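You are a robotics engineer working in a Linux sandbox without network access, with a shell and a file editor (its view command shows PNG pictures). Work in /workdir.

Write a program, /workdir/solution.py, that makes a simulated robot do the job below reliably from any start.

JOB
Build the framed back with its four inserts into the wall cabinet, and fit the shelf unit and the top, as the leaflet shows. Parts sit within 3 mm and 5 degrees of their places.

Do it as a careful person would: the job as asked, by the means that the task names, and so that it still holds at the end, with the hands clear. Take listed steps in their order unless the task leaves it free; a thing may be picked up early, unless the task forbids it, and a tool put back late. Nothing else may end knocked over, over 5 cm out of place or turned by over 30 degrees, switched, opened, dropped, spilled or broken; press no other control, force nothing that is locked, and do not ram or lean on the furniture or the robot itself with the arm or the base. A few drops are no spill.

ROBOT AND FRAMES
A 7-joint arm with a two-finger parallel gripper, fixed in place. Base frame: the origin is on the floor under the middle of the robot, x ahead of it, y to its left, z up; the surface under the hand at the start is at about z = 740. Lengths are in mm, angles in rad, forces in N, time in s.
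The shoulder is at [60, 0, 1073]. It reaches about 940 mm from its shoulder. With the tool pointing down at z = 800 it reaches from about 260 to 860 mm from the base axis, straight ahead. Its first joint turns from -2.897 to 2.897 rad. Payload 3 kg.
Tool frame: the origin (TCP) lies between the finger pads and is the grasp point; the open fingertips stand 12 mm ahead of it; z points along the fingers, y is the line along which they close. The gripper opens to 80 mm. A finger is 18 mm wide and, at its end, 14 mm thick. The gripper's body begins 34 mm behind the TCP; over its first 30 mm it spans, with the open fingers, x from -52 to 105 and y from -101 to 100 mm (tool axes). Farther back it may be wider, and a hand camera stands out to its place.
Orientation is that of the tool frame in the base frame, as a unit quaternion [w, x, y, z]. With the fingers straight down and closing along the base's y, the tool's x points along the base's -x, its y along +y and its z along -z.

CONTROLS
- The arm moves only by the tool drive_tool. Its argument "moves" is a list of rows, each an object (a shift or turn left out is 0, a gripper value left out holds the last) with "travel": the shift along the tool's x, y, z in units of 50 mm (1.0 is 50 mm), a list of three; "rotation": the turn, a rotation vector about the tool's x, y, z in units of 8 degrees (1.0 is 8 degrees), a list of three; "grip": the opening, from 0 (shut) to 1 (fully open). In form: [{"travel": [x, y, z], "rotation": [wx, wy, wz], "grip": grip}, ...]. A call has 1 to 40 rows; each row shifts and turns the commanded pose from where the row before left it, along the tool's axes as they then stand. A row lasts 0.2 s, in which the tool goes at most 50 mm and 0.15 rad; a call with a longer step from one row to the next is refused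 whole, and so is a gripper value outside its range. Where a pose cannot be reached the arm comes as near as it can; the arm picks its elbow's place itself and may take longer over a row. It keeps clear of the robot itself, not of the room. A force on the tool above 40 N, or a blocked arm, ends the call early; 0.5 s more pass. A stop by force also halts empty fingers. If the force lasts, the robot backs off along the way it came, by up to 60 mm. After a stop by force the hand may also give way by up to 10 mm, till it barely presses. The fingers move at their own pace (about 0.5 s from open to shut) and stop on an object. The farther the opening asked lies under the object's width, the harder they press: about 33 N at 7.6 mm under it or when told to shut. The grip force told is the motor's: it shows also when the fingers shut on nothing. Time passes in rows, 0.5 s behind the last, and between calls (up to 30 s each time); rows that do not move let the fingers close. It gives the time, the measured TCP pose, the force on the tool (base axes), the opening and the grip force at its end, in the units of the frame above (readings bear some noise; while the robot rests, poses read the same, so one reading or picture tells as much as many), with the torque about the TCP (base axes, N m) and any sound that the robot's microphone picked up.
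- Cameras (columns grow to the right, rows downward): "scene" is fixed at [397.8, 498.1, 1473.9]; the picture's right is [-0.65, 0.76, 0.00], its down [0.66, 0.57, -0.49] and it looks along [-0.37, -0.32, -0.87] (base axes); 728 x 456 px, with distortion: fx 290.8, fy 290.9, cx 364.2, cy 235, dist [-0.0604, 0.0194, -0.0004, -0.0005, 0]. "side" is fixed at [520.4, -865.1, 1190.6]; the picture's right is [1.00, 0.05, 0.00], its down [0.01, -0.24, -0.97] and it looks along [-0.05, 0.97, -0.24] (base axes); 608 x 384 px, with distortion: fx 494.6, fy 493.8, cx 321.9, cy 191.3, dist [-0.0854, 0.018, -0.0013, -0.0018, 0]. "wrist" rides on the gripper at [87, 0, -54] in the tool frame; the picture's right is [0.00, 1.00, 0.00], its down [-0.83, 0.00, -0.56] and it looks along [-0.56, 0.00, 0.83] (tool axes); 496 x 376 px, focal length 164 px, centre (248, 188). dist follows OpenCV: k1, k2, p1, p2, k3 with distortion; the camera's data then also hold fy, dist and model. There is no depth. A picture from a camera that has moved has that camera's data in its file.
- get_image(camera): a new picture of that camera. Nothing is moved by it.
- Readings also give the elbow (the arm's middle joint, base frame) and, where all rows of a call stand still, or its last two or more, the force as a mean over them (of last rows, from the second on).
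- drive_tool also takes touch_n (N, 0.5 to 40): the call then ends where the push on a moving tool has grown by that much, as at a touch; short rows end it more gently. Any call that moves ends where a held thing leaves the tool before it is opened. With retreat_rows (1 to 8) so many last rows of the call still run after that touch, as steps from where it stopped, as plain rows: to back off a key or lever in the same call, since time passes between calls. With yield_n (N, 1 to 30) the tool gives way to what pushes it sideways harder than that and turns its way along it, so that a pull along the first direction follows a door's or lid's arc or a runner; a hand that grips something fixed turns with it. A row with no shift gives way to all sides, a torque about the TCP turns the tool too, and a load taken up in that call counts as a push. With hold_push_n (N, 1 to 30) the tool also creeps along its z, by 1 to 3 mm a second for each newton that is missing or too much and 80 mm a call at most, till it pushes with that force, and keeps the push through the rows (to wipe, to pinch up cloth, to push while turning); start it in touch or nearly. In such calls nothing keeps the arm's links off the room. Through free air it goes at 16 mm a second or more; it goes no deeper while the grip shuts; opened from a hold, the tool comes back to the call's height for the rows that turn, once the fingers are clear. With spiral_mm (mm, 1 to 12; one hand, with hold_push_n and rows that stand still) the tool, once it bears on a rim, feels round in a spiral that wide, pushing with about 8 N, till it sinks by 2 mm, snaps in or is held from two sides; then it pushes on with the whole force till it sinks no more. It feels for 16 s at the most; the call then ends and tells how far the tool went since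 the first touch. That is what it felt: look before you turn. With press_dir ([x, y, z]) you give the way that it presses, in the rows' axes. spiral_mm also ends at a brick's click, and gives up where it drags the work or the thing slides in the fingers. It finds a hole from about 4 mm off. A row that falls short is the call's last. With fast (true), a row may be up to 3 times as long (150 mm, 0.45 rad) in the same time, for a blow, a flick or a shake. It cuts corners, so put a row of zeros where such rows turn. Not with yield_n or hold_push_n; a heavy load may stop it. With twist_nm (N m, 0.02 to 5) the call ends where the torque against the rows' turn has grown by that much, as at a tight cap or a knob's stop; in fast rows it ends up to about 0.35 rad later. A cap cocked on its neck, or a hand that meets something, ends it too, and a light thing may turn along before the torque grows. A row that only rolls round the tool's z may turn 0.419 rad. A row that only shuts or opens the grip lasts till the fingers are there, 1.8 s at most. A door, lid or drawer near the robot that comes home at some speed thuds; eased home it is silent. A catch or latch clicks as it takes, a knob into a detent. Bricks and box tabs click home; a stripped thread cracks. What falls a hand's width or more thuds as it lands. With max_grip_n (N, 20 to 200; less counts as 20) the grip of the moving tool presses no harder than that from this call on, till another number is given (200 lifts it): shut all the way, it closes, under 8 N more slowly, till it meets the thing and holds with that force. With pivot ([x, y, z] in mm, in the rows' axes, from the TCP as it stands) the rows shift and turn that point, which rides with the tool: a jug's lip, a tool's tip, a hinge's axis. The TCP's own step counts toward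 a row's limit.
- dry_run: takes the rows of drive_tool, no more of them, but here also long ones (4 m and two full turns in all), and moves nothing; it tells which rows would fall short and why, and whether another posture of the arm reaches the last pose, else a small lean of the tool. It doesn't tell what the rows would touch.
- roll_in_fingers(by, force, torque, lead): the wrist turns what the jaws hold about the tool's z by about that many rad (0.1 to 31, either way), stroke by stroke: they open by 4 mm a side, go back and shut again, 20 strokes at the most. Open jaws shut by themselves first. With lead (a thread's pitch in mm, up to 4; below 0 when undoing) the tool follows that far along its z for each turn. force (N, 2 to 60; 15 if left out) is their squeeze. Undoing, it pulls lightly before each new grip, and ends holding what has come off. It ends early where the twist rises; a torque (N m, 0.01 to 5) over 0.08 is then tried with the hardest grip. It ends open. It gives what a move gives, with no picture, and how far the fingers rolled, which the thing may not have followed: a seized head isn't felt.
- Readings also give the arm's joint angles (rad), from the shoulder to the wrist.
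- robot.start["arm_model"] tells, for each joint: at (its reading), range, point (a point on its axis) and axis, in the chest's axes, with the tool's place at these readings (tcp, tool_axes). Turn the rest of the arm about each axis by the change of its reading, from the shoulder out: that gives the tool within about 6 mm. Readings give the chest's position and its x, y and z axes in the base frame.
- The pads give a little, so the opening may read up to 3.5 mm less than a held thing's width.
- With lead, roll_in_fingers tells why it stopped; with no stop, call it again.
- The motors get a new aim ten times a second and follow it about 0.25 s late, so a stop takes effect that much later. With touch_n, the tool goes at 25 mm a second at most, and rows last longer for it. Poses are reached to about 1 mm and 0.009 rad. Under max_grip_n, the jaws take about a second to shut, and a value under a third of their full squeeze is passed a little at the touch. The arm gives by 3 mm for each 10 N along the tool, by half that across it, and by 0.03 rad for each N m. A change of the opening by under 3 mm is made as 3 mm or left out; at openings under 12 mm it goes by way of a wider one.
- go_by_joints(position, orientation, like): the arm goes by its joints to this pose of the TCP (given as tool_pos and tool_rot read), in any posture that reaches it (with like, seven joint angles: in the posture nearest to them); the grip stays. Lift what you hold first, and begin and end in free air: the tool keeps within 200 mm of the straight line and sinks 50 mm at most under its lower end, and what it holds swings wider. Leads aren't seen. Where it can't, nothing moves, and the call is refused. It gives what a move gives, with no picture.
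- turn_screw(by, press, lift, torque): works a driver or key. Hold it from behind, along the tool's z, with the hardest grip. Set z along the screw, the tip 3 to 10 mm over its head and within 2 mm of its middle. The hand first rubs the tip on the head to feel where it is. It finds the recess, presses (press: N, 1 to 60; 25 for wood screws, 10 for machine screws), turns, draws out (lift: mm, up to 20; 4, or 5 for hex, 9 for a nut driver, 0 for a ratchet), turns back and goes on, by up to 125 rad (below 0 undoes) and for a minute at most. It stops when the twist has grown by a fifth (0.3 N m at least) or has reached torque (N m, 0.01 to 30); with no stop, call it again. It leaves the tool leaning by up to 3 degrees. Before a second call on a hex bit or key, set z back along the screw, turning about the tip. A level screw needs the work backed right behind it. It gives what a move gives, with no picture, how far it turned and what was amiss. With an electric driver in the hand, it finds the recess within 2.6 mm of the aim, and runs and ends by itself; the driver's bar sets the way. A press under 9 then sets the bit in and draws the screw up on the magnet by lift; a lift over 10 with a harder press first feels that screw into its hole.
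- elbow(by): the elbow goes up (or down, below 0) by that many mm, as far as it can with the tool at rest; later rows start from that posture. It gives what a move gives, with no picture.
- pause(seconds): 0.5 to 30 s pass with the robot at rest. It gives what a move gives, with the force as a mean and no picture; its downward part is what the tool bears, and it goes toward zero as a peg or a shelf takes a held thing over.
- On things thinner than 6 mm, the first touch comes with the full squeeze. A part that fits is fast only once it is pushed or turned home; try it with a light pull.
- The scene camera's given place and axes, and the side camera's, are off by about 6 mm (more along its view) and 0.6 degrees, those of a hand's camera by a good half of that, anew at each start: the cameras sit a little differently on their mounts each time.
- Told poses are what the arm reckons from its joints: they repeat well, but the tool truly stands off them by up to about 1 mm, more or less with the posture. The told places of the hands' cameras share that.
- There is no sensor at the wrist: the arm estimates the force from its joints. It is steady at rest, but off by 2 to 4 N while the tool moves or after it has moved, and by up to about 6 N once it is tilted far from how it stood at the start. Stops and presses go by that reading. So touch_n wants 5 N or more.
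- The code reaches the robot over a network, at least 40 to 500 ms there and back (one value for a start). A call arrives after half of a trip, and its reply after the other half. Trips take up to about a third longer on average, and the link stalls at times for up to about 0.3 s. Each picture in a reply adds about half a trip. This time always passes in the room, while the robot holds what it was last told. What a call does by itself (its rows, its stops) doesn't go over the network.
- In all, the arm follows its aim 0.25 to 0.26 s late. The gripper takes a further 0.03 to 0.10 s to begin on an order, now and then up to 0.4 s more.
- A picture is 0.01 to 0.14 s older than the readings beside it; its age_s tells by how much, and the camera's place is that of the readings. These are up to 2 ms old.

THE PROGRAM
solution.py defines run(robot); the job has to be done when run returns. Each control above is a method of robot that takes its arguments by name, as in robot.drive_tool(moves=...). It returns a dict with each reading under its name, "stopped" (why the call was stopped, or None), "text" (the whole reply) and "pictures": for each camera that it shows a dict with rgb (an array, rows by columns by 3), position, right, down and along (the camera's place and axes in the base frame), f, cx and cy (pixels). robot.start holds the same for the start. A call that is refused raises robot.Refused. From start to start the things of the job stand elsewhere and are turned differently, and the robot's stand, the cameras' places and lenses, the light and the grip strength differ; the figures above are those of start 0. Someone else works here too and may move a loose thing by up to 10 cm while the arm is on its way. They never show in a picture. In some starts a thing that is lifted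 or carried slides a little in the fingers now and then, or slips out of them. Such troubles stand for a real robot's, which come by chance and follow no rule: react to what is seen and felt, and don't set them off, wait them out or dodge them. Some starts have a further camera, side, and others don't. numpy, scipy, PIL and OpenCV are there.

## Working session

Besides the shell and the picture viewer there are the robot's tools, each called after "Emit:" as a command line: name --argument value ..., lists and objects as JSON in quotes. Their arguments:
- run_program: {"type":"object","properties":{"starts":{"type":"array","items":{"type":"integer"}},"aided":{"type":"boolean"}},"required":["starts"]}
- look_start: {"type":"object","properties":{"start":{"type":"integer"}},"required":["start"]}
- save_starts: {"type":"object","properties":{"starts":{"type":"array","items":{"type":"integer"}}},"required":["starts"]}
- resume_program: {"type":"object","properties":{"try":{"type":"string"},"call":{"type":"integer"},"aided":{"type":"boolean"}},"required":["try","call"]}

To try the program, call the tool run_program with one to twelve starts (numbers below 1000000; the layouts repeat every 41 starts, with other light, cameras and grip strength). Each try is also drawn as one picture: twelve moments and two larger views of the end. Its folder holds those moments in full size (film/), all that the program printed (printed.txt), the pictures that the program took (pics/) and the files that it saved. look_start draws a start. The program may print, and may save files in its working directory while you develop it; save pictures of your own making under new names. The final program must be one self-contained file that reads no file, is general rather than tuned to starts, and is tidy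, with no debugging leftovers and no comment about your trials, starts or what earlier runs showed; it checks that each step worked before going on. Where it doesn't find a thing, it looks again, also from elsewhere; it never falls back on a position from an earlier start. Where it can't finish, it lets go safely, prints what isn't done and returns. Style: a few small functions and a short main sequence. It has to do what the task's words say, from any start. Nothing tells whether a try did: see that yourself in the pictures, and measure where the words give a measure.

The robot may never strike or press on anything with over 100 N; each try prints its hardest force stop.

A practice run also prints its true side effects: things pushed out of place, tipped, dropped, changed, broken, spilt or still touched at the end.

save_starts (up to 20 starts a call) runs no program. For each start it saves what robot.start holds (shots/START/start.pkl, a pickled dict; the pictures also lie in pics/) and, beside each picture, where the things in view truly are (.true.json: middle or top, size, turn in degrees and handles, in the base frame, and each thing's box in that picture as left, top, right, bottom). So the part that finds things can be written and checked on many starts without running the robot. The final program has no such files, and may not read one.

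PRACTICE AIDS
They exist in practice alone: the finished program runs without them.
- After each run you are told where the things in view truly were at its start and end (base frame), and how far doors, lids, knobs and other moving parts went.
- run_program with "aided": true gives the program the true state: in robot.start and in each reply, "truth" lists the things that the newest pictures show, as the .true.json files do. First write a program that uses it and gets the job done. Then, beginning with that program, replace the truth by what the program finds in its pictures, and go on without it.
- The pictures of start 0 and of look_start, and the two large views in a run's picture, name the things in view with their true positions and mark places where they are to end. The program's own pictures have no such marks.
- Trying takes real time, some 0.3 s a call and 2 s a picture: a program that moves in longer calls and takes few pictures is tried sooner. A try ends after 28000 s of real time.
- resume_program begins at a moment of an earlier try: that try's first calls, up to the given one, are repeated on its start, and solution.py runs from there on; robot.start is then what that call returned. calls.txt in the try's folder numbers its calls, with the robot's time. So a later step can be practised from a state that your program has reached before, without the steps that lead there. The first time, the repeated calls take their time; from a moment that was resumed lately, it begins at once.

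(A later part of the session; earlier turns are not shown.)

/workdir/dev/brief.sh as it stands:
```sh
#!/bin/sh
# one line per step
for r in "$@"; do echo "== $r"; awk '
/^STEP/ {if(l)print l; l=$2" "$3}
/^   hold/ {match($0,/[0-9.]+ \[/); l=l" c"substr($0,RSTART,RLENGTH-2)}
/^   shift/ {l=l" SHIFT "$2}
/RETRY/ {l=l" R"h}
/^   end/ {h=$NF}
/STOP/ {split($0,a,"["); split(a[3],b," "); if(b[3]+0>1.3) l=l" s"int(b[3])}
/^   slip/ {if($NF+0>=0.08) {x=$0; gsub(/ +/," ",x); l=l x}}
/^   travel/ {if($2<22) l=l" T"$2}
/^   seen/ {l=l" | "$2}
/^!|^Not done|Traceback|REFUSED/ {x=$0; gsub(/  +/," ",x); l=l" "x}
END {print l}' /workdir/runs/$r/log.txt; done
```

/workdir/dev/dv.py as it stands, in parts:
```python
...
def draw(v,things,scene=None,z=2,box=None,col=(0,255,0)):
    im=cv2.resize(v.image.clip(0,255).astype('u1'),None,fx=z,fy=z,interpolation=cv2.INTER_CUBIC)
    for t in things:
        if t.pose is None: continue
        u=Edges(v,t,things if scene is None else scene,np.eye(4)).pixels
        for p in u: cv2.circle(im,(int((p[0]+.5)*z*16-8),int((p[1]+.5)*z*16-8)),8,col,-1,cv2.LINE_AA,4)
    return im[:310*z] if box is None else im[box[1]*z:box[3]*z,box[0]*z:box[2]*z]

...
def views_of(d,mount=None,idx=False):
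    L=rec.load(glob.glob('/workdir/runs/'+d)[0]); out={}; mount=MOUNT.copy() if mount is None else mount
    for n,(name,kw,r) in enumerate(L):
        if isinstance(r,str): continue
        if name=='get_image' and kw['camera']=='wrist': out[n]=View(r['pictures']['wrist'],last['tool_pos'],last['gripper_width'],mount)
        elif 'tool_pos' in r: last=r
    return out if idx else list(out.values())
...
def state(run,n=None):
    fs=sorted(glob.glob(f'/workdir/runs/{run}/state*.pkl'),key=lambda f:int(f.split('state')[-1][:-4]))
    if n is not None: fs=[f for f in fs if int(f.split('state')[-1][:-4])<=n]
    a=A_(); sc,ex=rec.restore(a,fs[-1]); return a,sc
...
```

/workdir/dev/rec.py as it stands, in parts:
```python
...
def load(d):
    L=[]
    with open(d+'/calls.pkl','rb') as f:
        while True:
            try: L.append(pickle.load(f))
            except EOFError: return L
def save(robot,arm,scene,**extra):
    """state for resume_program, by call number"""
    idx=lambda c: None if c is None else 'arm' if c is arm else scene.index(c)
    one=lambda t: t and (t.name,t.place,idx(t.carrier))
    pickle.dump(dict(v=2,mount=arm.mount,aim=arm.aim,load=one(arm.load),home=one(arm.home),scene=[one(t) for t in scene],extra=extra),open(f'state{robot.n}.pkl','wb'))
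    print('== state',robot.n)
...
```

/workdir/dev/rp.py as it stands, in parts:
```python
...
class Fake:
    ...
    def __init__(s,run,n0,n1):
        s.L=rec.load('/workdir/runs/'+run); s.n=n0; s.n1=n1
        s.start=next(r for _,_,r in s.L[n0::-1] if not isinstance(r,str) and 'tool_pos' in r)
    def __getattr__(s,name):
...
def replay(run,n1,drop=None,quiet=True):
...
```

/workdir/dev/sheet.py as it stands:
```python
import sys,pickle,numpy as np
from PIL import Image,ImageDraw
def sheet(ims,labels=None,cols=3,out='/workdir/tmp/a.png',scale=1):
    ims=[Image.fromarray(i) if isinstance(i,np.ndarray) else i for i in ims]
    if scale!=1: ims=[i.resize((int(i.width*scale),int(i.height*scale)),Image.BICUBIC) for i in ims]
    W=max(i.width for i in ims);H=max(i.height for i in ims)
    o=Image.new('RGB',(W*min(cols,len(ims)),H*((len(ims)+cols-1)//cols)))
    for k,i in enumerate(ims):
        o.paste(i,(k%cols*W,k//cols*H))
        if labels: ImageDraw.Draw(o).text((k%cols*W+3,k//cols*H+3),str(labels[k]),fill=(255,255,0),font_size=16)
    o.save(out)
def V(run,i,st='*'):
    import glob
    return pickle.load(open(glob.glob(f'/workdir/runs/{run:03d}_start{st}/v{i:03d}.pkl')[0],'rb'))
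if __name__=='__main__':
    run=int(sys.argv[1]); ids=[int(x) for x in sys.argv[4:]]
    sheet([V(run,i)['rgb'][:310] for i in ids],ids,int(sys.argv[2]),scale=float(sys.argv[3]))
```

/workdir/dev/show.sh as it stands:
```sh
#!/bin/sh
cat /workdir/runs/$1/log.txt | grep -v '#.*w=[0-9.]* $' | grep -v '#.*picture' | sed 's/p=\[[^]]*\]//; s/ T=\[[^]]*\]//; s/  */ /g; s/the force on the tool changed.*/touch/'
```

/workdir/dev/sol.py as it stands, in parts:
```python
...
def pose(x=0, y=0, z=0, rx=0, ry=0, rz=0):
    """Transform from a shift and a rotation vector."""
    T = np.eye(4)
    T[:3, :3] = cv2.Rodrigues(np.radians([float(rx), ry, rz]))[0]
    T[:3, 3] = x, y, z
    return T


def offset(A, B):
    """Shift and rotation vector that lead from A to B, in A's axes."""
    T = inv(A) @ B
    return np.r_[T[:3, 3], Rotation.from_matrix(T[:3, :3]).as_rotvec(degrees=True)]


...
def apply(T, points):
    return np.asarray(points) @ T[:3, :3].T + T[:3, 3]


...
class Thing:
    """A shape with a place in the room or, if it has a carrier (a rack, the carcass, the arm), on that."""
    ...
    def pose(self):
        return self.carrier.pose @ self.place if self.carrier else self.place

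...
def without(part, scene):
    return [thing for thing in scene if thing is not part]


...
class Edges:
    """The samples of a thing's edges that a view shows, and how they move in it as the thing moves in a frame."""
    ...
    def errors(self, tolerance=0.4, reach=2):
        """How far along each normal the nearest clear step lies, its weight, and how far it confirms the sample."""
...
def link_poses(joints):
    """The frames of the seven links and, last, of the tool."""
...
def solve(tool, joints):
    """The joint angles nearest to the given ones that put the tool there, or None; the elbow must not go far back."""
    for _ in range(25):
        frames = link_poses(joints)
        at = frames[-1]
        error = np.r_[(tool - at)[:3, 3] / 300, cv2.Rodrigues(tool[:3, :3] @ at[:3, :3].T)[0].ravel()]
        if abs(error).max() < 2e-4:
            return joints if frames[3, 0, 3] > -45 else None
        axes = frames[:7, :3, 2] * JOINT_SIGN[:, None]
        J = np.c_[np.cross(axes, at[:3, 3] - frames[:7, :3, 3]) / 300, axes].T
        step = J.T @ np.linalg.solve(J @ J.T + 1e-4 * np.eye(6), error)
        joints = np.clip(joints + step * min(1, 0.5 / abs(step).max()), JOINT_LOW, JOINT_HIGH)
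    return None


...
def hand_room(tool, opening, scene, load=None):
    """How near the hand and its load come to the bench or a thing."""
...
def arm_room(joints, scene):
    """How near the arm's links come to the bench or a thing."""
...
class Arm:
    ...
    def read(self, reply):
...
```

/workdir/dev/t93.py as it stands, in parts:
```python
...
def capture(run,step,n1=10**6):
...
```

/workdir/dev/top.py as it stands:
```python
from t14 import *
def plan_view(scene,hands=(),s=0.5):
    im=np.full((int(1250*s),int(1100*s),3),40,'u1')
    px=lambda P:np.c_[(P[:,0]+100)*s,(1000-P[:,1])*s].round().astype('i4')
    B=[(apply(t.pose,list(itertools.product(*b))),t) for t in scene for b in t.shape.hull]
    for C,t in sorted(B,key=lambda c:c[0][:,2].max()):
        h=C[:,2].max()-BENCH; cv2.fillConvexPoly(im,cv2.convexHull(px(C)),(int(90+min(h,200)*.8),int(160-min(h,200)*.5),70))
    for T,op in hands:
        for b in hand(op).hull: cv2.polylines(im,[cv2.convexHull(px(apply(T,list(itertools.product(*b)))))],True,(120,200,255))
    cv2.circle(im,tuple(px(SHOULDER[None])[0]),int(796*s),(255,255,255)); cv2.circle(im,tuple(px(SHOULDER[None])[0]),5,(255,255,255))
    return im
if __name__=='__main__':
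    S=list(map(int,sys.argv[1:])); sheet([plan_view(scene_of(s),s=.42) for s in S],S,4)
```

View /workdir/runs/037_start365/film.png

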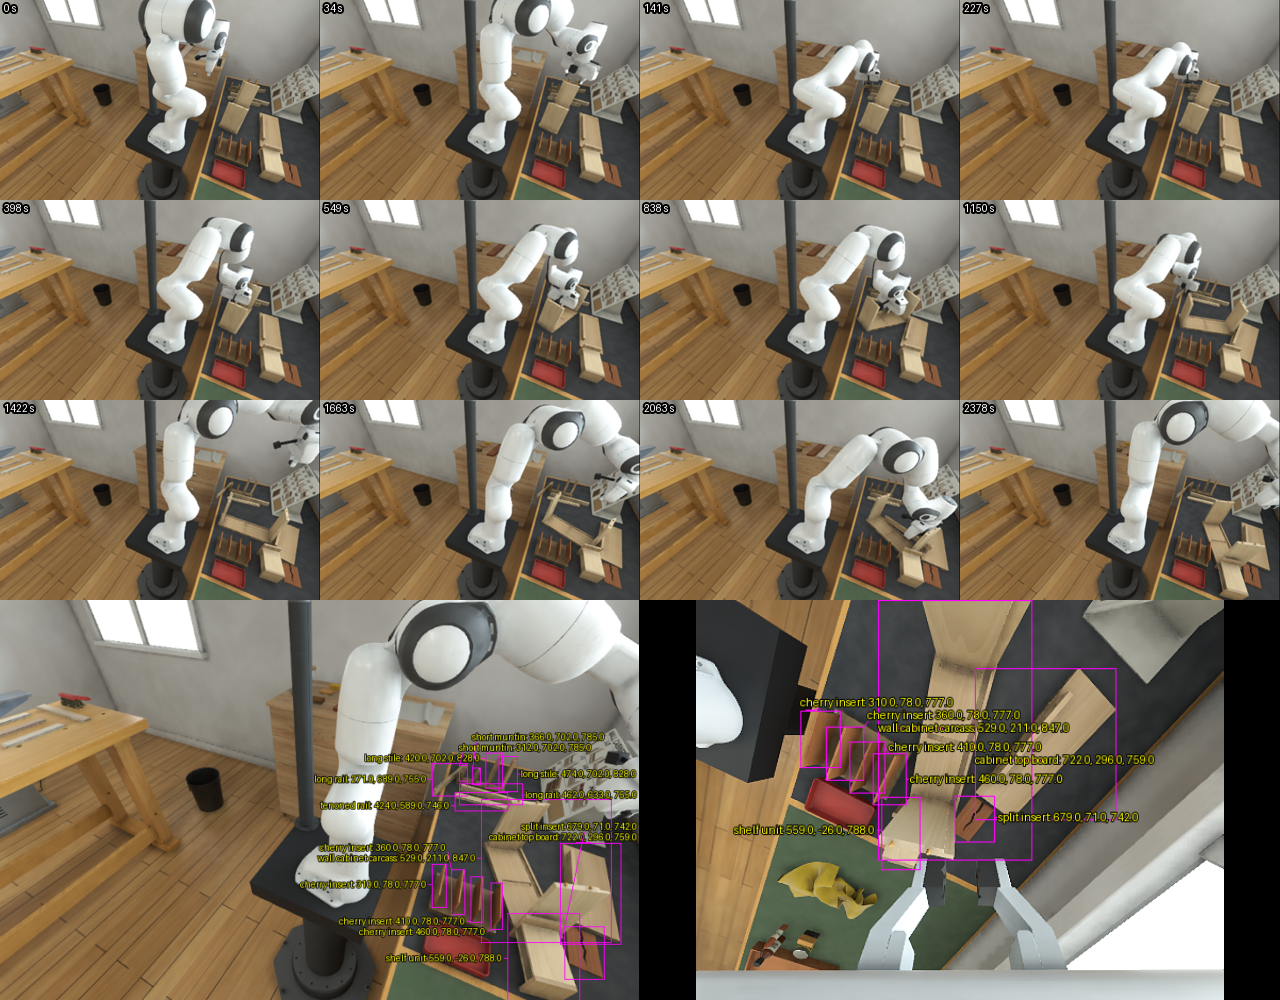

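```bash
cd /workdir; grep -n "^   hold\|^   at \|^   fit\|^   end\|#1[23][0-9] " runs/037_start365/log.txt | sed -n '8,42p' | cut -c1-175; cd dev; cat > t106.py <<'E'
from rp import *
import t93
C=t93.capture('037_start365',0,150)
print([c['n'] for c in C])
sheet([draw(c['view'],[c['load']]+c['scene'][:1],c['scene']+[c['load']],z=2) for c in C[:4]],[c['n'] for c in C[:4]],2,scale=.7)
for c in C[:4]: print(pp(inv(c['scene'][0].pose)@c['load'].pose), [(t.name,round(gap(c['load'],t),1)) for t in c['scene'] if gap(c['load'],t)<40], round(hand_room(c['view'].tool,12,c['scene']),1))
E
python3 t106.py
```

```text
156:  #126 picture
157:   fit bottom rail 0.72 [-0.   -0.16 -0.15  0.02  0.04  0.14] 0.81 [ 0.   -0.14 -0.    0.02  1.8   0.04]
158:   fit carcass 0.94 [-0.49  0.23 -0.18  0.    0.    0.06] 0.93 [-0.49  0.23 -0.18  0.    0.    0.06]
159:  #127 drive t=383.4 p=[338.6, 468.7, 788.3] F=[0.9, 0.1, 0.4] T=[-0.01, 0.11, 0.11] w=11.8 
160:   at [ -2. -10.  15.   0.   0.   3.] [-1.68 -9.31 15.05 -0.03  0.32  3.  ] 
161:  #128 drive t=384.9 p=[337.6, 465.7, 788.4] F=[2.7, 0.7, 0.0] T=[0.0, 0.31, 0.09] w=11.8 
162:   at [  1.5 -10.   15.    0.    0.    3. ] [ 1.55 -9.71 15.37 -0.01  0.16  2.91] 
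163:  #129 drive t=386.7 p=[346.6, 463.3, 788.3] F=[-0.5, 0.6, -1.6] T=[-0.16, 0.09, 0.1] w=11.8 
164:   at [ 1.5 -4.  15.   0.   0.   0. ] [ 2.01 -4.12 15.39 -0.19  0.05  0.14] 
165:  #130 drive t=388.4 p=[351.5, 463.5, 788.1] F=[0.0, 1.5, -1.9] T=[-0.36, 0.05, -0.03] w=11.8 
166:   at [ 0.5  0.5 15.   0.   0.   0. ] [ 0.71  0.61 15.18 -0.19  0.05  0.14] 
167:  #132 picture
168:   fit bottom rail 0.69 [-0.   -0.01 -0.14 -0.    0.04  0.29] 0.79 [-0.    0.1   0.31  0.01  2.48  0.18]
169:   fit carcass 0.10 [-1.03  0.19  0.12  0.    0.   -0.02] 0.39 [ 3.87 -1.92  1.15 -0.   -0.    0.48]
170:   end [-1.96 -3.52 11.01 -0.02  2.54 -0.34] left 17.5
172:  #133 drive t=391.7 p=[351.6, 463.6, 796.2] F=[1.5, 0.7, -2.0] T=[-0.14, 0.25, -0.2] w=11.8 
173:  #134 drive t=393.4 p=[344.9, 467.0, 798.2] F=[2.0, -0.4, -1.5] T=[0.08, 0.22, 0.06] w=11.8 
174:   at [ -2.   -10.9   24.48   0.     0.     0.  ] [-2.73 -9.76 24.37  0.07  0.12  0.26] 
175:  #135 drive t=394.9 p=[343.2, 466.0, 795.2] F=[1.6, -0.8, -0.4] T=[0.03, 0.29, 0.23] w=11.8 
176:   at [ -2.   -10.9   21.48   0.     0.     0.  ] [ -1.38 -11.21  21.37   0.07   0.12   0.26] 
177:  #136 drive t=396.6 p=[340.9, 467.4, 790.6] F=[3.5, -1.1, 1.9] T=[0.25, 0.25, -0.06] w=11.8 
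178:   at [ -2.  -10.9  15.    0.    0.    3. ] [ -2.55 -10.68  16.13   0.09   0.62   2.62] 
179:  #137 drive t=398.1 p=[338.8, 463.8, 790.2] F=[2.1, -0.1, 0.7] T=[0.38, 0.17, 0.0] w=11.8 
180:   at [  1.5 -10.9  15.    0.    0.    3. ] [  1.51 -11.56  16.06   0.02   0.37   2.94] 
181:  #138 drive t=399.8 p=[349.4, 461.3, 789.2] F=[1.2, 0.4, -1.2] T=[-0.19, 0.01, 0.14] w=11.8 
182:   at [ 1.5 -4.9 15.   0.   0.   0. ] [ 1.91 -4.64 15.45  0.17  0.04 -0.15] 
183:  #139 drive t=401.5 p=[354.0, 461.7, 789.0] F=[-0.3, 1.4, -1.2] T=[-0.13, 0.09, 0.08] w=11.8 
184:   at [ 0.5 -0.4 15.   0.   0.   0. ] [ 0.52 -0.12 15.24  0.17  0.05 -0.06] 
186:   fit bottom rail 0.71 [ 0.   -0.1  -0.12  0.01  0.03 -0.06] 0.79 [ 0.   -0.03  0.17 -0.    1.85 -0.13]
187:   fit carcass 0.20 [ 2.34  0.3  -0.87  0.   -0.   -0.21] 0.31 [ 2.96 -0.5   0.07 -0.   -0.   -0.06]
188:   end [-0.15 -3.34 12.91  0.31  1.92 -0.2 ] left 17.8
192:   at [-2.   -9.3  24.83  0.    0.    0.  ] [-1.9  -8.85 25.15 -0.13 -0.09  0.26] 
194:   at [-2.   -9.3  21.83  0.    0.    0.  ] [-1.94 -8.66 22.54 -0.13 -0.09  0.26] 
196:   at [-2.  -9.3 15.   0.   0.   3. ] [-1.69 -9.99 15.78 -0.    0.42  2.95] 
198:   at [ 1.5 -9.3 15.   0.   0.   3. ] [ 0.47 -9.6  15.3  -0.16  0.41  2.94] 
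[122, 126, 132, 141, 150]
[ -2.07 -66.42 240.47   0.03  -0.11   2.83] [('carcass', np.float64(35.9))] 40.0
[ -2.97 -67.28  20.38   0.05   2.26   2.79] [('carcass', np.float64(0.6)), ('middle rail', np.float64(27.5))] 13.0
[ -1.96 -49.52  18.01  -0.03   2.54  -0.34] [('carcass', np.float64(-2.4)), ('middle rail', np.float64(37.1))] 8.4
[ -0.15 -49.34  19.91   0.31   1.92  -0.19] [('carcass', np.float64(-0.2)), ('middle rail', np.float64(39.3))] 5.8
```

View /workdir/tmp/a.png

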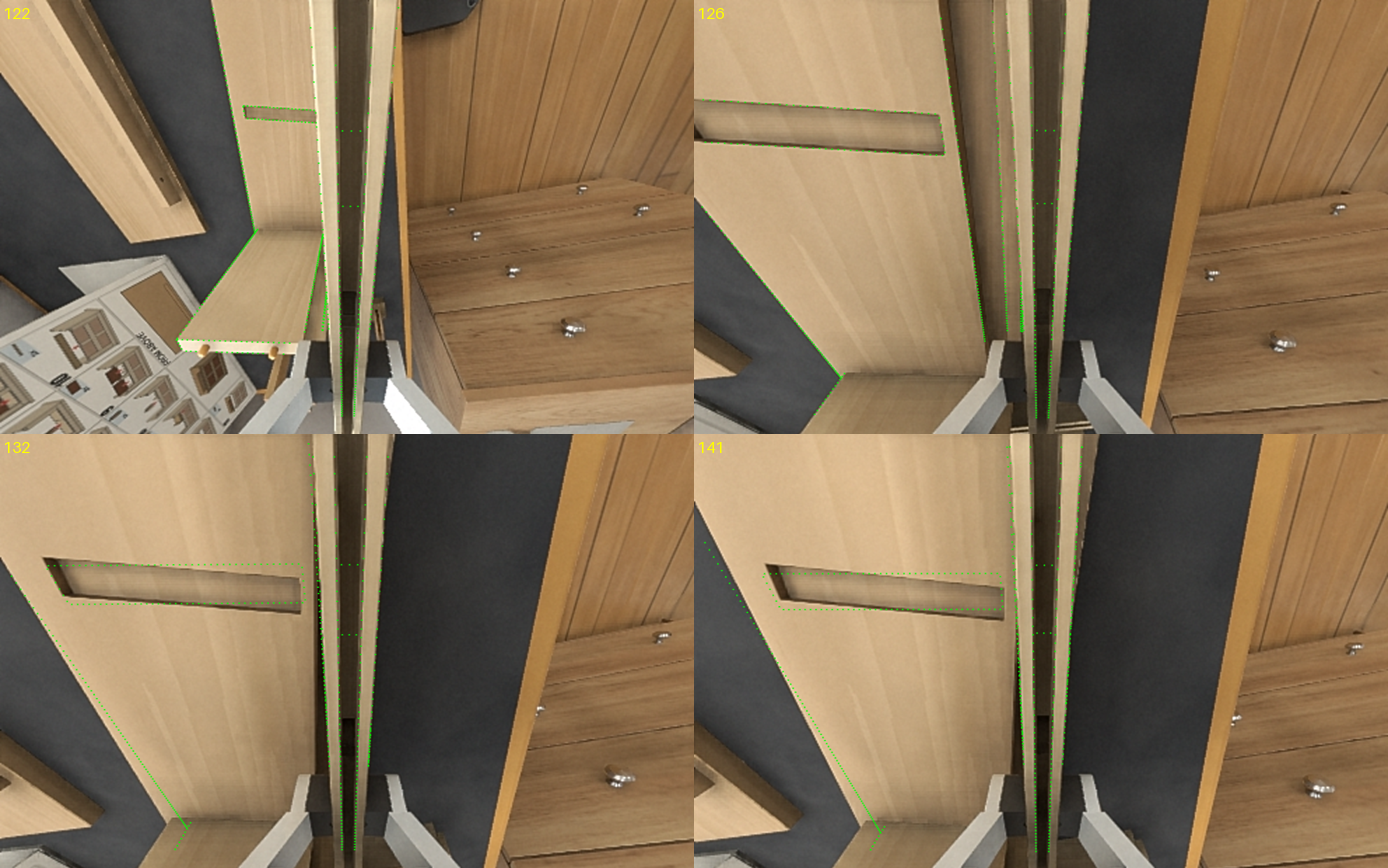

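```bash
cd /workdir/dev; cat > t107.py <<'E'
from rp import *
L=rec.load('/workdir/runs/037_start337')
for n in (677,678): print(n,L[n][0],np.round(L[n][2]['joint angles'],2),L[n][2]['tool_pos'])
print(L[678][1]); print(L[678][2]['text'][:600])
arm,scene=replay('037_start337',677)
q0=np.array(L[677][2]['joint angles']); q1=np.array(L[678][1]['like']); qs=np.array(L[678][2]['joint angles'])
print((qs-q0)/(q1-q0), q1-q0)
def low(q):
    T=link_poses(q)[-1]; P=apply(T@arm.load.place,arm.load.shape.points); return T[:3,3],P[P[:,2].argmin()],round(hand_room(T,12,scene,arm.load),1),round(arm_room(q,scene))
for s in np.linspace(0,1,11): print(round(s,1),*low(q0+(q1-q0)*s))
print('stop',*low(qs))
E
python3 t107.py; ./brief.sh 037_start331 037_start367 037_start357 | grep "==\|withdraw" | cut -c1-700
```

```text
677 drive_tool [ 1.09  0.82  0.31  0.84  0.29  2.21 -2.42] [164.0, 600.4, 1103.3]
678 go_by_joints [ 0.98  0.52  0.3   1.51  0.24  1.48 -2.36] [207.8, 606.9, 1007.5]
{'position': [np.float64(89.81933934318515), np.float64(482.22382042259784), np.float64(832.7953704637156)], 'orientation': [np.float64(-0.1326112946839629), np.float64(0.8672465611447971), np.float64(0.34764522855361374), np.float64(0.3308178377425746)], 'like': [np.float64(1.8306270708519063), np.float64(0.27533458119850274), np.float64(-0.270489554384701), np.float64(2.4687155180029197), np.float64(-1.8334227503032057), np.float64(0.45651522281607354), np.float64(-0.575516920671255)]}
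clock: 1125.9
tool_pos: [207.8, 606.9, 1007.5]
tool_rot: [0.049, 0.945, 0.201, -0.252]
wrist_force: [-1.5, 1.1, 1.6]
torque: [-0.01, -0.31, 0.04]
gripper_width: 12.2
grip_force: 36.2
joint angles: [0.981, 0.525, 0.298, 1.506, 0.239, 1.478, -2.36]
elbow: [166.0, 201.8, 1307.1]
chest position: [-0.2, -0.1, 1073.1]
chest axes: [[1.0, -0.0001, 0.0], [0.0001, 1.0, 0.0], [0.0, 0.0, 1.0]]
stops so far: 1, the hardest at 44 N
stopped: the force on the tool passed its limit at 44 N (the readings are from after the stop); the commanded pose is now the measured one
[-0.15  0.54  0.02  0.41  0.02  0.42  0.03] [ 0.74 -0.54 -0.58  1.63 -2.12 -1.75  1.85]
0.0 [ 163.39  600.42 1104.06] [145.02 589.02 829.44] 40.0 248
0.1 [ 174.5   605.04 1049.21] [252.81 566.24 788.04] 40.0 223
0.2 [ 195.47  604.79 1008.64] [356.89 550.8  792.05] 39.6 203
0.3 [218.69 604.87 982.68] [440.44 555.72 828.39] 40.0 188
0.4 [236.44 607.78 967.66] [494.63 578.65 878.85] 40.0 177
0.5 [242.72 612.59 957.45] [515.48 615.15 925.92] 40.0 169
0.6 [234.34 615.29 945.54] [220.83 612.76 921.13] 40.0 164
0.7 [211.27 609.72 927.1 ] [198.96 606.76 901.69] 40.0 149
0.8 [176.24 589.14 900.36] [163.91 585.81 875.  ] 40.0 126
0.9 [133.88 547.74 867.21] [119.99 542.65 842.98] 40.0 104
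1.0 [ 89.82 482.22 832.8 ] [284.8  675.59 811.  ] 40.0 71
stop [ 207.73  607.14 1008.41] [270.22 632.23 741.29] 1.3 166
== 037_start331
0 bottom c10.7 R20.2 R2.7 s1 R5.0 s1 R5.9 s1 s2 R6.1 ! withdraw s1 s2 R7.5 s11 s10 R12.7 s9 s8 R11.9 R3.1 s11 s11 s11 R12.6 ! put back c13.4 | 0.90
== 037_start367
6 middle c6.2 R-0.4 R-0.4 R72.5 s73 R76.0 s75 R80.5 s69 R71.9 ! withdraw R62.7 s9 s8 R9.2 s8 s8 R14.0 s11 s11 R11.2 s11 s10 R10.1 s9 s9 R10.4 ! put back c6.1 | 0.93
== 037_start357
4 insert c0.5 slip [0.25 2.6 ] 0.71 0.76 +0.50 R151.3 R71.4 R71.6 R71.3 R71.5 ! withdraw | 0.51
```

```bash
cd /workdir; dev/show.sh 037_start331 | sed -n '/^STEP 0/,/withdraw/p' | grep -v "^ travel\|^ watch" | cut -c1-150 | head -48; echo ......; dev/show.sh 037_start367 | sed -n '/^STEP 6/,/withdraw/p' | grep -v "^ travel\|^ watch" | cut -c1-150 | head -32
```

```text
STEP 0 bottom rail
 hold bottom rail 10.7 [ 25. 0. -25. 18.82 0. -179.01] [0. 0. 0. 0. 0. 0.]
 far fit 0.97 [ 0.12 0.01 -0.19 -0.02 -0.07 -0.04]
 near fit 0.95 [-0.3 -0.17 -0.2 -0.02 -0.05 0.02]
 gripped 12.0 [-0.82 0.4 0.13 0.01 -0.29 -0.01]
 fit bottom rail 0.85 [-0. -0.05 0.02 -0. 0.01 -0.16] 0.85 [-0. -0.09 1.25 -0. 1.08 -0.12]
 fit carcass 0.96 [ 0.14 0.15 0.15 0. -0. -0. ] 0.96 [ 0.15 0.15 0.16 0. -0. 0. ]
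 fit bottom rail 0.86 [-0. -0.05 0.03 -0.01 0.01 -0.01] 0.88 [-0. -0.09 1.3 0. 1.53 0.04]
 fit carcass 0.95 [ 0.06 -0.37 -0.46 -0. -0. 0.03] 0.95 [ 0.06 -0.37 -0.46 -0. -0. 0.04]
 at [ -2. -10. 15. 0. 0. 3.] [-2.38 -9.41 15.03 -0. -0.19 3.12] 
 at [ 1.5 -10. 15. 0. 0. 3. ] [ 1.45 -9.64 14.98 0.03 -0.29 3.27] 
 at [ 1.5 -4. 15. 0. 0. 0. ] [ 1.48 -3.44 14.83 0.06 -0.18 -0.02] 
 at [ 0.5 0.5 15. 0. 0. 0. ] [ 0.71 0.47 15.33 0.06 -0.18 -0.02] 
 fit bottom rail 0.83 [-0. 0.03 0.01 -0.01 0.02 0. ] 0.87 [-0. -0.04 1.45 0. 1.98 0.09]
 fit carcass 0.98 [-0.11 -0.1 0.23 0. -0. 0.14] 0.98 [-0.13 -0.14 0.25 0. 0. 0.18]
 end [-0.37 0.55 15.44 0.02 1.87 -0.01] left 20.2
 RETRY
 at [ -2. -10.9 27.22 0. 0. 0. ] [ -2.13 -11.28 27.25 -0.24 0.27 -0.05] 
 at [ -2. -10.9 24.22 0. 0. 0. ] [ -1.78 -11.18 24.05 -0.24 0.27 -0.05] 
 at [ -2. -10.9 15. 0. 0. 3. ] [ -1.8 -10.43 14.67 0.21 0.24 2.64] 
 at [ 1.5 -10.9 15. 0. 0. 3. ] [ 1.88 -10.36 14.73 -0.04 -0.12 2.97] 
 at [ 1.5 -4.9 15. 0. 0. 0. ] [ 1.24 -4.15 14.2 0.03 0.16 0.24] 
 at [ 0.5 -0.4 15. 0. 0. 0. ] [ 0.45 -0.6 14.4 0.03 0.16 0.24] 
 fit bottom rail 0.85 [ 0. -0. -0.06 -0. 0.03 0.01] 0.85 [-0. -0.02 0.13 -0. 0.46 0.03]
 fit carcass 0.97 [-0.12 -0.42 0.01 -0. -0. 0.2 ] 0.97 [-0.12 -0.47 0.04 -0. -0. 0.26]
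 end [ 0. -0.22 14.29 0.03 0.26 0.1 ] left 14.9
 at [ 0. 0. 14. 0. 0. 0.] [-0.05 -0.27 14.3 0.14 0.23 0.06] 
 at [0. 0. 2. 0. 0. 0.] [-0.66 0.53 2.49 0.06 0.7 -0.05] 
 fit bottom rail 0.84 [-0. -0.01 -0.05 -0.01 0.03 -0.02] 0.85 [-0. -0.03 0.24 -0. 0.69 0.01]
 fit carcass 0.97 [-0.27 0.46 0. 0. 0. 0.06] 0.97 [-0.28 0.46 0. 0. 0. 0.08]
 end [-0.27 0.39 2.22 0.03 0.72 -0.01] left 4.1
 #78 drive t=151.9 F=[0.9, -1.2, 0.0] w=12.0 stopped in row 4: touch
 at [ 0. 0. -3. 0. 0. 0.] [-0.24 0. 1.09 -0.01 0.57 -0.04] STOP
 fit bottom rail 0.84 [ 0. 0.02 -0.13 -0.01 0.03 -0.04] 0.85 [-0. 0.01 0.11 -0.01 0.79 -0.01]
 fit carcass 0.96 [-0.12 -0.08 -0.17 0. 0. 0. ] 0.96 [-0.12 -0.08 -0.17 0. -0. 0. ]
 end [-0.25 0.21 1.1 0.02 0.64 0.01] left 2.7
 RETRY
 at [ 0. -0.9 9.72 0. 0. 0. ] [ 0.34 0.09 9.67 0.05 -0.63 -0.12] 
 at [ 0. -0.9 6.72 0. 0. 0. ] [ 0.3 -0.5 6.95 0.15 -0.59 -0.11] 
 #84 drive t=159.1 F=[1.8, 1.9, -1.4] w=12.0 stopped in row 4: touch
 at [ 0. -0.9 -3. 0. 0. 0. ] [-0.09 -0.63 1.64 0.06 -0.13 -0.12] STOP
 at [ 0. -0.9 -3. 0. 0. 0. ] [ 0.08 -0.55 1.65 0.06 -0.38 -0.12] 
 fit bottom rail 0.78 [ 0. 0.04 -0.32 -0.01 0.05 -0.08] 0.86 [-0. -0.02 0.22 -0.01 2.01 0.03]
 fit carcass 0.97 [-0.23 0.02 0.21 0. -0. 0.05] 0.97 [-0.24 0.01 0.22 0. 0. 0.07]
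 end [-0.73 -0.29 0.74 0.04 1.69 -0.04] left 5.0
 RETRY
 at [ 0. 0.7 12.05 0. 0. 0. ] [-0.03 0.35 11.97 -0. -0.18 -0.14] 
 at [0. 0.7 9.05 0. 0. 0. ] [ 0.06 0.14 9.37 -0. -0.18 -0.14] 
......
STEP 6 middle rail
 hold middle rail 6.2 [-25. 0. -25. 0. 24. 0.] [0. 0. 0. 0. 0. 0.]
 far fit 0.96 [ 0.58 0.21 0.52 0.01 0.01 -0.6 ]
 near fit 0.95 [ 0.11 0.14 -0.04 -0. 0.01 -0.05]
 gripped 11.7 [ 0.12 -0.49 -0.05 -0.26 0.03 -0.05]
 fit middle rail 0.83 [-0. -0.06 -0.12 0.01 0.01 -0.03] 0.84 [-0. -0.04 -1.07 0. 1.45 0.02]
 fit carcass 0.81 [ 1.25 -0.13 -0.08 0. 0. 0.08] 0.81 [ 1.29 -0.16 -0.18 0. 0. 0.09]
 fit middle rail 0.87 [-0. -0.04 -0.07 0.01 0.02 -0. ] 0.87 [-0. -0.02 -0.98 0. 1.34 0.03]
 fit carcass 0.80 [-0.03 0.01 0.03 0. 0. 0.01] 0.80 [-0.03 0.01 0.04 0. 0. 0.01]
 #369 drive t=634.8 F=[-0.5, -0.5, -0.2] w=11.7 stopped in row 4: touch
 fit middle rail 0.63 [ 0. 0.11 0.07 0. 0.01 -0.34] 0.76 [ 0. 0.07 0.69 -0.02 2.93 -0.26]
 fit carcass 0.96 [-0.38 0.39 0.42 0. -0. -0.01] 0.96 [-0.44 0.43 0.61 -0. -0. -0.02]
 thread 80.2 [ 1.63 0.09 74.26 0.08 -3.49 -0.43] left 81.8
 RETRY
 #381 drive t=650.3 F=[0.5, -0.7, 1.2] w=11.7 stopped in row 5: touch
 fit middle rail 0.58 [-0. -0.31 -0.12 0. -0.02 -0.13] 0.81 [ 0. -0.04 -1.32 -0.01 -2.47 0.21]
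 fit carcass 0.95 [-0.17 -0.09 0.09 -0. -0. 0.03] 0.95 [-0.18 -0.1 0.15 -0. -0. 0.03]
 thread 80.7 [-1.04 -0.7 70.33 0.21 3.19 0.16] left 77.2
 RETRY
 #393 drive t=666.0 F=[1.5, 0.1, 2.1] w=11.7 stopped in row 4: touch
 fit middle rail 0.65 [-0. 0.02 -0.22 -0.01 -0.04 0.03] 0.80 [-0. 0.02 -0.88 -0. -1.72 -0.03]
 fit carcass 0.96 [ 0.29 -0.02 0.2 -0. -0. -0.01] 0.96 [ 0.29 -0.02 0.25 -0. -0. -0.01]
 thread 80.4 [-1.06 1.49 70.32 -0.2 2.54 0.08] left 75.8
 at [ 0. 0. 55. 0. 0. 0.] [ 0.29 0.06 55.73 -0.34 0.89 -0.15] 
 fit middle rail 0.45 [-0. -0.13 -0.05 -0. -0.01 0.63] 0.83 [ 0. 0. -2.71 0.02 -10.2 -0.06]
 fit carcass 0.97 [-0.4 0.34 -0.06 0. 0. -0.02] 0.97 [-0.41 0.36 -0.07 0. -0. -0.03]
 end [-4.35 0.03 48.98 -0.31 10.97 -0.25] left 72.5
 RETRY
 at [ 0. -0.9 79.52 0. 0. 0. ] [ 0.08 -0.84 79.62 -0.44 0.2 -0.12] 
 at [ 0. -0.9 76.52 0. 0. 0. ] [-0.12 -0.86 76.23 -0.5 0.17 -0.25] 
 #406 drive t=680.5 F=[1.0, -1.4, 1.7] w=11.9 stopped in row 3: touch
 at [ 0. -0.9 55. 0. 0. 0. ] [-0.21 -1.04 73.29 -0.49 0.72 -0.16] STOP
```

```bash
cd /workdir/dev; cat > t108.py <<'E'
from dv import *
R=[]
for run in sorted(glob.glob('/workdir/runs/037_*')):
    L=rec.load(run); last=None
    for n,(name,kw,r) in enumerate(L):
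        if isinstance(r,str) or 'joint angles' not in r: continue
        if name=='go_by_joints' and last is not None and not r['stopped']:
            q0,q1,q=np.array(last['joint angles']),np.array(kw['like']),np.array(r['joint angles'])
            R.append((abs(q1-q0).max(),r['clock']-last['clock'],abs(q-q1).max(),r['gripper_width'],int(run.split('start')[-1]),n))
        last=r
R=np.array(R); np.save('/workdir/tmp/gbj.npy',R); print(len(R))
for a in np.arange(0,5,.4):
    i=(R[:,0]>=a)&(R[:,0]<a+.4)
    if i.any(): print(round(a,1),i.sum(),np.percentile(R[i,1],[0,25,50,75,90,100]).round(1),np.percentile(R[i,2],[50,90,100]).round(2))
E
python3 t108.py
```

```text
984
0.0 68 [1.  1.2 1.4 1.6 2.  2.4] [0.02 0.11 0.32]
0.4 269 [1.3 1.7 1.9 2.2 2.4 3.2] [0.03 0.07 0.2 ]
0.8 126 [ 1.9  2.3  2.5  2.8  3.1 17.2] [0.02 0.1  0.27]
1.2 204 [ 2.5  2.9  3.1  3.6  4.1 15.9] [0.04 0.08 0.53]
1.6 102 [3.  3.2 3.4 3.5 3.8 4.1] [0.04 0.09 0.38]
2.0 51 [3.5 3.8 4.  4.1 4.3 4.7] [0.04 0.16 0.26]
2.4 30 [ 4.1  4.2  4.5  4.7  4.8 11.2] [0.05 0.16 0.28]
2.8 24 [4.7 4.9 5.1 5.4 5.6 6.3] [0.05 0.15 0.54]
3.2 17 [5.3 5.4 5.7 5.9 6.2 6.8] [0.04 0.07 0.1 ]
3.6 28 [5.6 6.  6.2 6.4 6.5 6.7] [0.05 0.16 0.21]
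4.0 24 [6.2 6.5 6.7 6.9 7.1 7.3] [0.04 0.1  0.28]
4.4 26 [ 6.9  7.2  7.3  7.5  7.6 36.8] [0.06 0.09 0.4 ]
4.8 13 [7.5 7.7 7.9 8.1 8.4 8.5] [0.06 0.36 0.58]
```

```bash
cd /workdir/dev; cat > t109.py <<'E'
"""lengthwise check on the recorded far views of loose parts"""
from rp import *
def share(thing,views,scene):
    sets=[e for v in views if len((e:=Edges(v,thing,scene,np.eye(4))).edge)]
    return sum(e.errors()[2].sum() for e in sets)/(3+sum(e.worth.sum() for e in sets))
cases=[]
if not os.path.exists('/workdir/tmp/len_cases.pkl'):
  for run in sorted(os.listdir('/workdir/runs')):
    if not run.startswith('037'): continue
    L=open(f'/workdir/runs/{run}/log.txt').read().split('\n'); vs=None
    for i,l in enumerate(L):
        if l.startswith('STEP') and l.split()[2] in('bottom','middle','top','shelf') and L[i+1].startswith('   hold'):
            a,sc=state(run,int(L[i-1].split()[-1])); vs=vs or views_of(run,a.mount,True); name=l.split(None,2)[2]
            j=next(k for k in range(i,len(L)) if 'far fit' in L[k]); ids=[int(x.split()[0][1:]) for x in L[i:j] if x.endswith('picture')]
            cases.append((run,name,[vs[k] for k in ids],[(t.name,t.pose) for t in sc]))
  pickle.dump(cases,open('/workdir/tmp/len_cases.pkl','wb'))
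cases=pickle.load(open('/workdir/tmp/len_cases.pkl','rb'))
if __name__=='__main__':
  for run,name,views,S in cases:
    sc=[Thing(SH[n],T) for n,T in S]; part=next(t for t in sc if t.name==name); o=without(part,sc); s0=fit(part,views,o); out=[]; t0=time.time()
    for inj in (0,7,-15,30,-70):
        p=Thing(part.shape,part.pose@pose(inj)); s=fit(p,views,o); err=offset(part.pose,p.pose)[0]
        tw=max((Thing(p.shape,p.pose@pose(x)) for x in range(-110,111,4) if abs(x)>5),key=lambda t:share(t,views,o)); m=fit(tw,views,o)
        out.append('%4.0f %.2f %+.2f %4.0f'%(err,s,m-s,offset(part.pose,tw.pose)[0]))
    print(run[-3:],name[:8].ljust(8),len(views),' | '.join(out),'%.1f'%((time.time()-t0)/5))
E
python3 t109.py
```

```text
331 bottom r 2   -0 0.97 -0.02    5 |    5 0.95 +0.02   -0 |  -15 0.93 +0.04   -0 |   28 0.93 +0.01    5 |  -68 0.85 +0.12   -0 1.3
331 middle r 2    0 0.96 -0.01  -22 |    4 0.94 +0.01  -24 |  -15 0.94 +0.01   -0 |   30 0.90 +0.06    0 |  -70 0.92 +0.03    0 1.0
331 shelf un 1   -0 0.93 -0.25  -10 |   -0 0.93 -0.25  -10 |  -10 0.69 +0.25   -0 |   26 0.26 +0.68   -0 |  -70 0.23 +0.71   -0 0.8
331 top rail 2   -0 0.97 -0.00   10 |    3 0.97 +0.00   -0 |  -15 0.93 +0.03   -0 |   30 0.96 +0.01   -0 |  -67 0.82 +0.15   -0 0.6
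331 top      1   -0 0.97 -0.02    5 |    6 0.95 +0.02   -0 |  -15 0.91 +0.06   -0 |   25 0.82 +0.15   -0 |  -70 0.83 +0.14   -0 0.7
337 bottom r 2    0 0.98 -0.01   -6 |    5 0.96 +0.02   -0 |  -15 0.96 +0.02   -0 |   30 0.92 +0.06    0 |  -71 0.91 +0.07   -0 1.5
337 middle r 2   -0 0.94 -0.00  -22 |    7 0.93 +0.00  -23 |  -15 0.94 -0.00  -21 |   29 0.92 +0.02   -0 |  -69 0.92 +0.01   -0 1.1
337 shelf un 1   -0 0.91 +0.00   -0 |   -0 0.91 +0.00   -0 |  -10 0.67 +0.24   -0 |   32 0.26 +0.65   -0 |  -69 0.26 +0.65   -0 0.7
337 top rail 2    0 0.97 +0.00    0 |   10 0.95 +0.03    0 |  -15 0.92 +0.05    0 |   33 0.88 +0.10    0 |  -70 0.79 +0.18    0 0.9
342 bottom r 2   -0 0.96 +0.00   -0 |    0 0.97 -0.00   -0 |  -15 0.93 +0.04   -0 |   28 0.90 +0.06   -0 |  -70 0.85 +0.11   -0 0.8
342 middle r 2   -0 0.90 -0.01   -3 |    6 0.87 +0.02   -0 |  -15 0.87 +0.02   -0 |   30 0.78 +0.12   -0 |  -68 0.78 +0.11   -0 1.2
342 shelf un 1   -0 0.85 -0.00   -0 |   -0 0.85 -0.00   -0 |  -10 0.63 +0.23   -0 |   25 0.22 +0.63   -0 |  -75 0.25 +0.61   -0 0.8
342 top rail 2   -0 0.96 +0.00    0 |    5 0.94 +0.02   -0 |  -15 0.91 +0.05   -0 |   30 0.89 +0.08   -0 |  -63 0.77 +0.19   -0 1.0
342 top      1    0 0.95 -0.11  -26 |    0 0.95 -0.12  -26 |  -15 0.79 +0.16    0 |   30 0.79 +0.16    0 |  -70 0.74 +0.20    0 0.6
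345 bottom r 2   -0 0.98 +0.00   -0 |    6 0.96 +0.02   -0 |  -15 0.92 +0.06   -0 |   28 0.93 +0.05    0 |  -71 0.85 +0.13   -0 1.2
345 middle r 2    0 0.96 -0.00   -5 |    5 0.95 +0.01    0 |  -14 0.95 +0.01    0 |   30 0.90 +0.06    0 |  -69 0.93 +0.03    0 1.0
345 shelf un 1    0 0.94 -0.27  -10 |    0 0.94 -0.27  -10 |  -10 0.67 +0.27   -0 |   20 0.34 +0.33  -10 |  -73 0.19 +0.48  -10 0.8
345 top rail 2   -0 0.97 -0.02  -98 |    9 0.93 +0.04    0 |  -13 0.93 +0.04    0 |   31 0.85 +0.12    0 |  -68 0.93 +0.01  -98 0.8
345 top      1    0 0.96 +0.00    1 |    0 0.96 -0.01   -0 |  -13 0.90 +0.06    0 |   30 0.84 +0.11    0 |  -65 0.80 +0.15    0 0.6
352 middle r 2   -0 0.95 -0.02   -5 |    6 0.92 +0.03   -0 |  -15 0.90 +0.05   -0 |   30 0.82 +0.13   -0 |  -68 0.80 +0.15    0 1.2
352 shelf un 1   -0 0.88 +0.00   -0 |   -0 0.88 -0.00   -0 |  -10 0.68 +0.20   -0 |   30 0.24 +0.64   -0 |  -72 0.21 +0.67   -0 0.8
352 top rail 2    0 0.98 +0.00    0 |    0 0.98 +0.00    0 |  -16 0.93 +0.05    0 |   31 0.90 +0.08    0 |  -70 0.81 +0.17    0 1.0
352 top      1    0 0.95 -0.04  -11 |    0 0.95 +0.00    0 |  -11 0.91 +0.05   -0 |   30 0.88 +0.08   -0 |  -67 0.70 +0.26   -0 0.6
355 bottom r 2   -0 0.97 -0.02  -16 |    4 0.95 +0.00  -17 |  -15 0.95 +0.02   -0 |   28 0.92 +0.04  -16 |  -71 0.95 +0.02   -0 1.3
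356 middle r 2   -0 0.93 -0.00    6 |    7 0.93 -0.00   13 |  -15 0.89 +0.04   -0 |   30 0.92 +0.01   -0 |  -71 0.76 +0.16   19 1.0
356 shelf un 1   -0 0.92 -0.25  -10 |   -0 0.92 -0.25  -10 |  -10 0.67 +0.25   -0 |   27 0.31 +0.61   -0 |  -70 0.26 +0.66   -0 0.8
356 top rail 2    0 0.98 -0.00    0 |    0 0.98 +0.00    0 |  -17 0.93 +0.05    0 |   30 0.90 +0.08   -0 |  -70 0.83 +0.15   -0 1.0
356 top      1    0 0.94 +0.00    0 |    0 0.94 +0.00    0 |  -15 0.90 +0.04    0 |   29 0.88 +0.06    0 |  -70 0.82 +0.12    0 0.6
357 bottom r 2    0 0.97 -0.01    7 |    7 0.95 +0.01    0 |  -12 0.93 +0.04    0 |   27 0.93 +0.04    0 |  -68 0.85 +0.12    0 0.9
357 middle r 2    0 0.93 -0.03    5 |    6 0.91 +0.02   -0 |  -15 0.88 +0.05   -0 |   29 0.85 +0.07   -0 |  -67 0.76 +0.17   -0 1.3
357 shelf un 1    0 0.88 -0.00    0 |    0 0.87 -0.00    0 |  -10 0.65 +0.22   -0 |   29 0.24 +0.64    0 |  -65 0.24 +0.41  -10 0.8
359 middle r 2   -0 0.95 -0.01    5 |    6 0.94 +0.01   -0 |  -15 0.92 +0.03   -0 |   30 0.94 +0.02   -0 |  -69 0.80 +0.15   -0 1.1
359 shelf un 1    0 0.84 -0.14  -10 |    0 0.84 -0.14  -10 |  -10 0.69 +0.15   -0 |   25 0.25 +0.59    0 |  -64 0.23 +0.46  -10 0.8
361 bottom r 2   -0 0.92 -0.00  -21 |    8 0.90 +0.01   -6 |  -15 0.91 +0.01   -0 |   29 0.88 +0.04  -20 |  -68 0.90 +0.02  -20 1.5
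361 middle r 2    0 0.93 -0.01   12 |    9 0.92 +0.01   -0 |  -15 0.91 +0.02    0 |   31 0.91 +0.02    0 |  -69 0.80 +0.13    0 1.2
361 shelf un 1   -0 0.92 -0.22  -10 |    0 0.93 -0.23  -10 |  -10 0.70 +0.23   -0 |   32 0.30 +0.40  -10 |  -63 0.22 +0.71   -0 0.8
361 top rail 2   -0 0.98 +0.00   -0 |    0 0.98 +0.00   -0 |  -14 0.95 +0.03   -0 |   30 0.88 +0.10    0 |  -70 0.94 +0.04    0 0.8
361 top      1    0 0.95 +0.00    0 |    0 0.95 +0.00    0 |  -15 0.80 +0.16    0 |   30 0.82 +0.14    0 |  -70 0.69 +0.26    0 0.6
367 middle r 2    0 0.96 -0.02   -6 |    5 0.94 +0.02    0 |  -13 0.91 +0.05    0 |   29 0.92 +0.04    0 |  -70 0.77 +0.19    0 1.0
367 shelf un 1    0 0.90 +0.00   -0 |    0 0.90 +0.00   -0 |  -10 0.66 +0.24   -0 |   26 0.27 +0.64   -0 |  -75 0.21 +0.69   -0 0.7
367 top rail 2   -0 0.97 +0.00   -0 |    8 0.94 +0.03   -0 |  -17 0.92 +0.05   -0 |   29 0.91 +0.06   -0 |  -70 0.84 +0.13   -0 0.7
367 top      1   -0 0.95 -0.04  -11 |    0 0.95 -0.04   13 |  -15 0.91 +0.05   -0 |   31 0.87 +0.09   -0 |  -71 0.81 +0.15   -0 0.5
```

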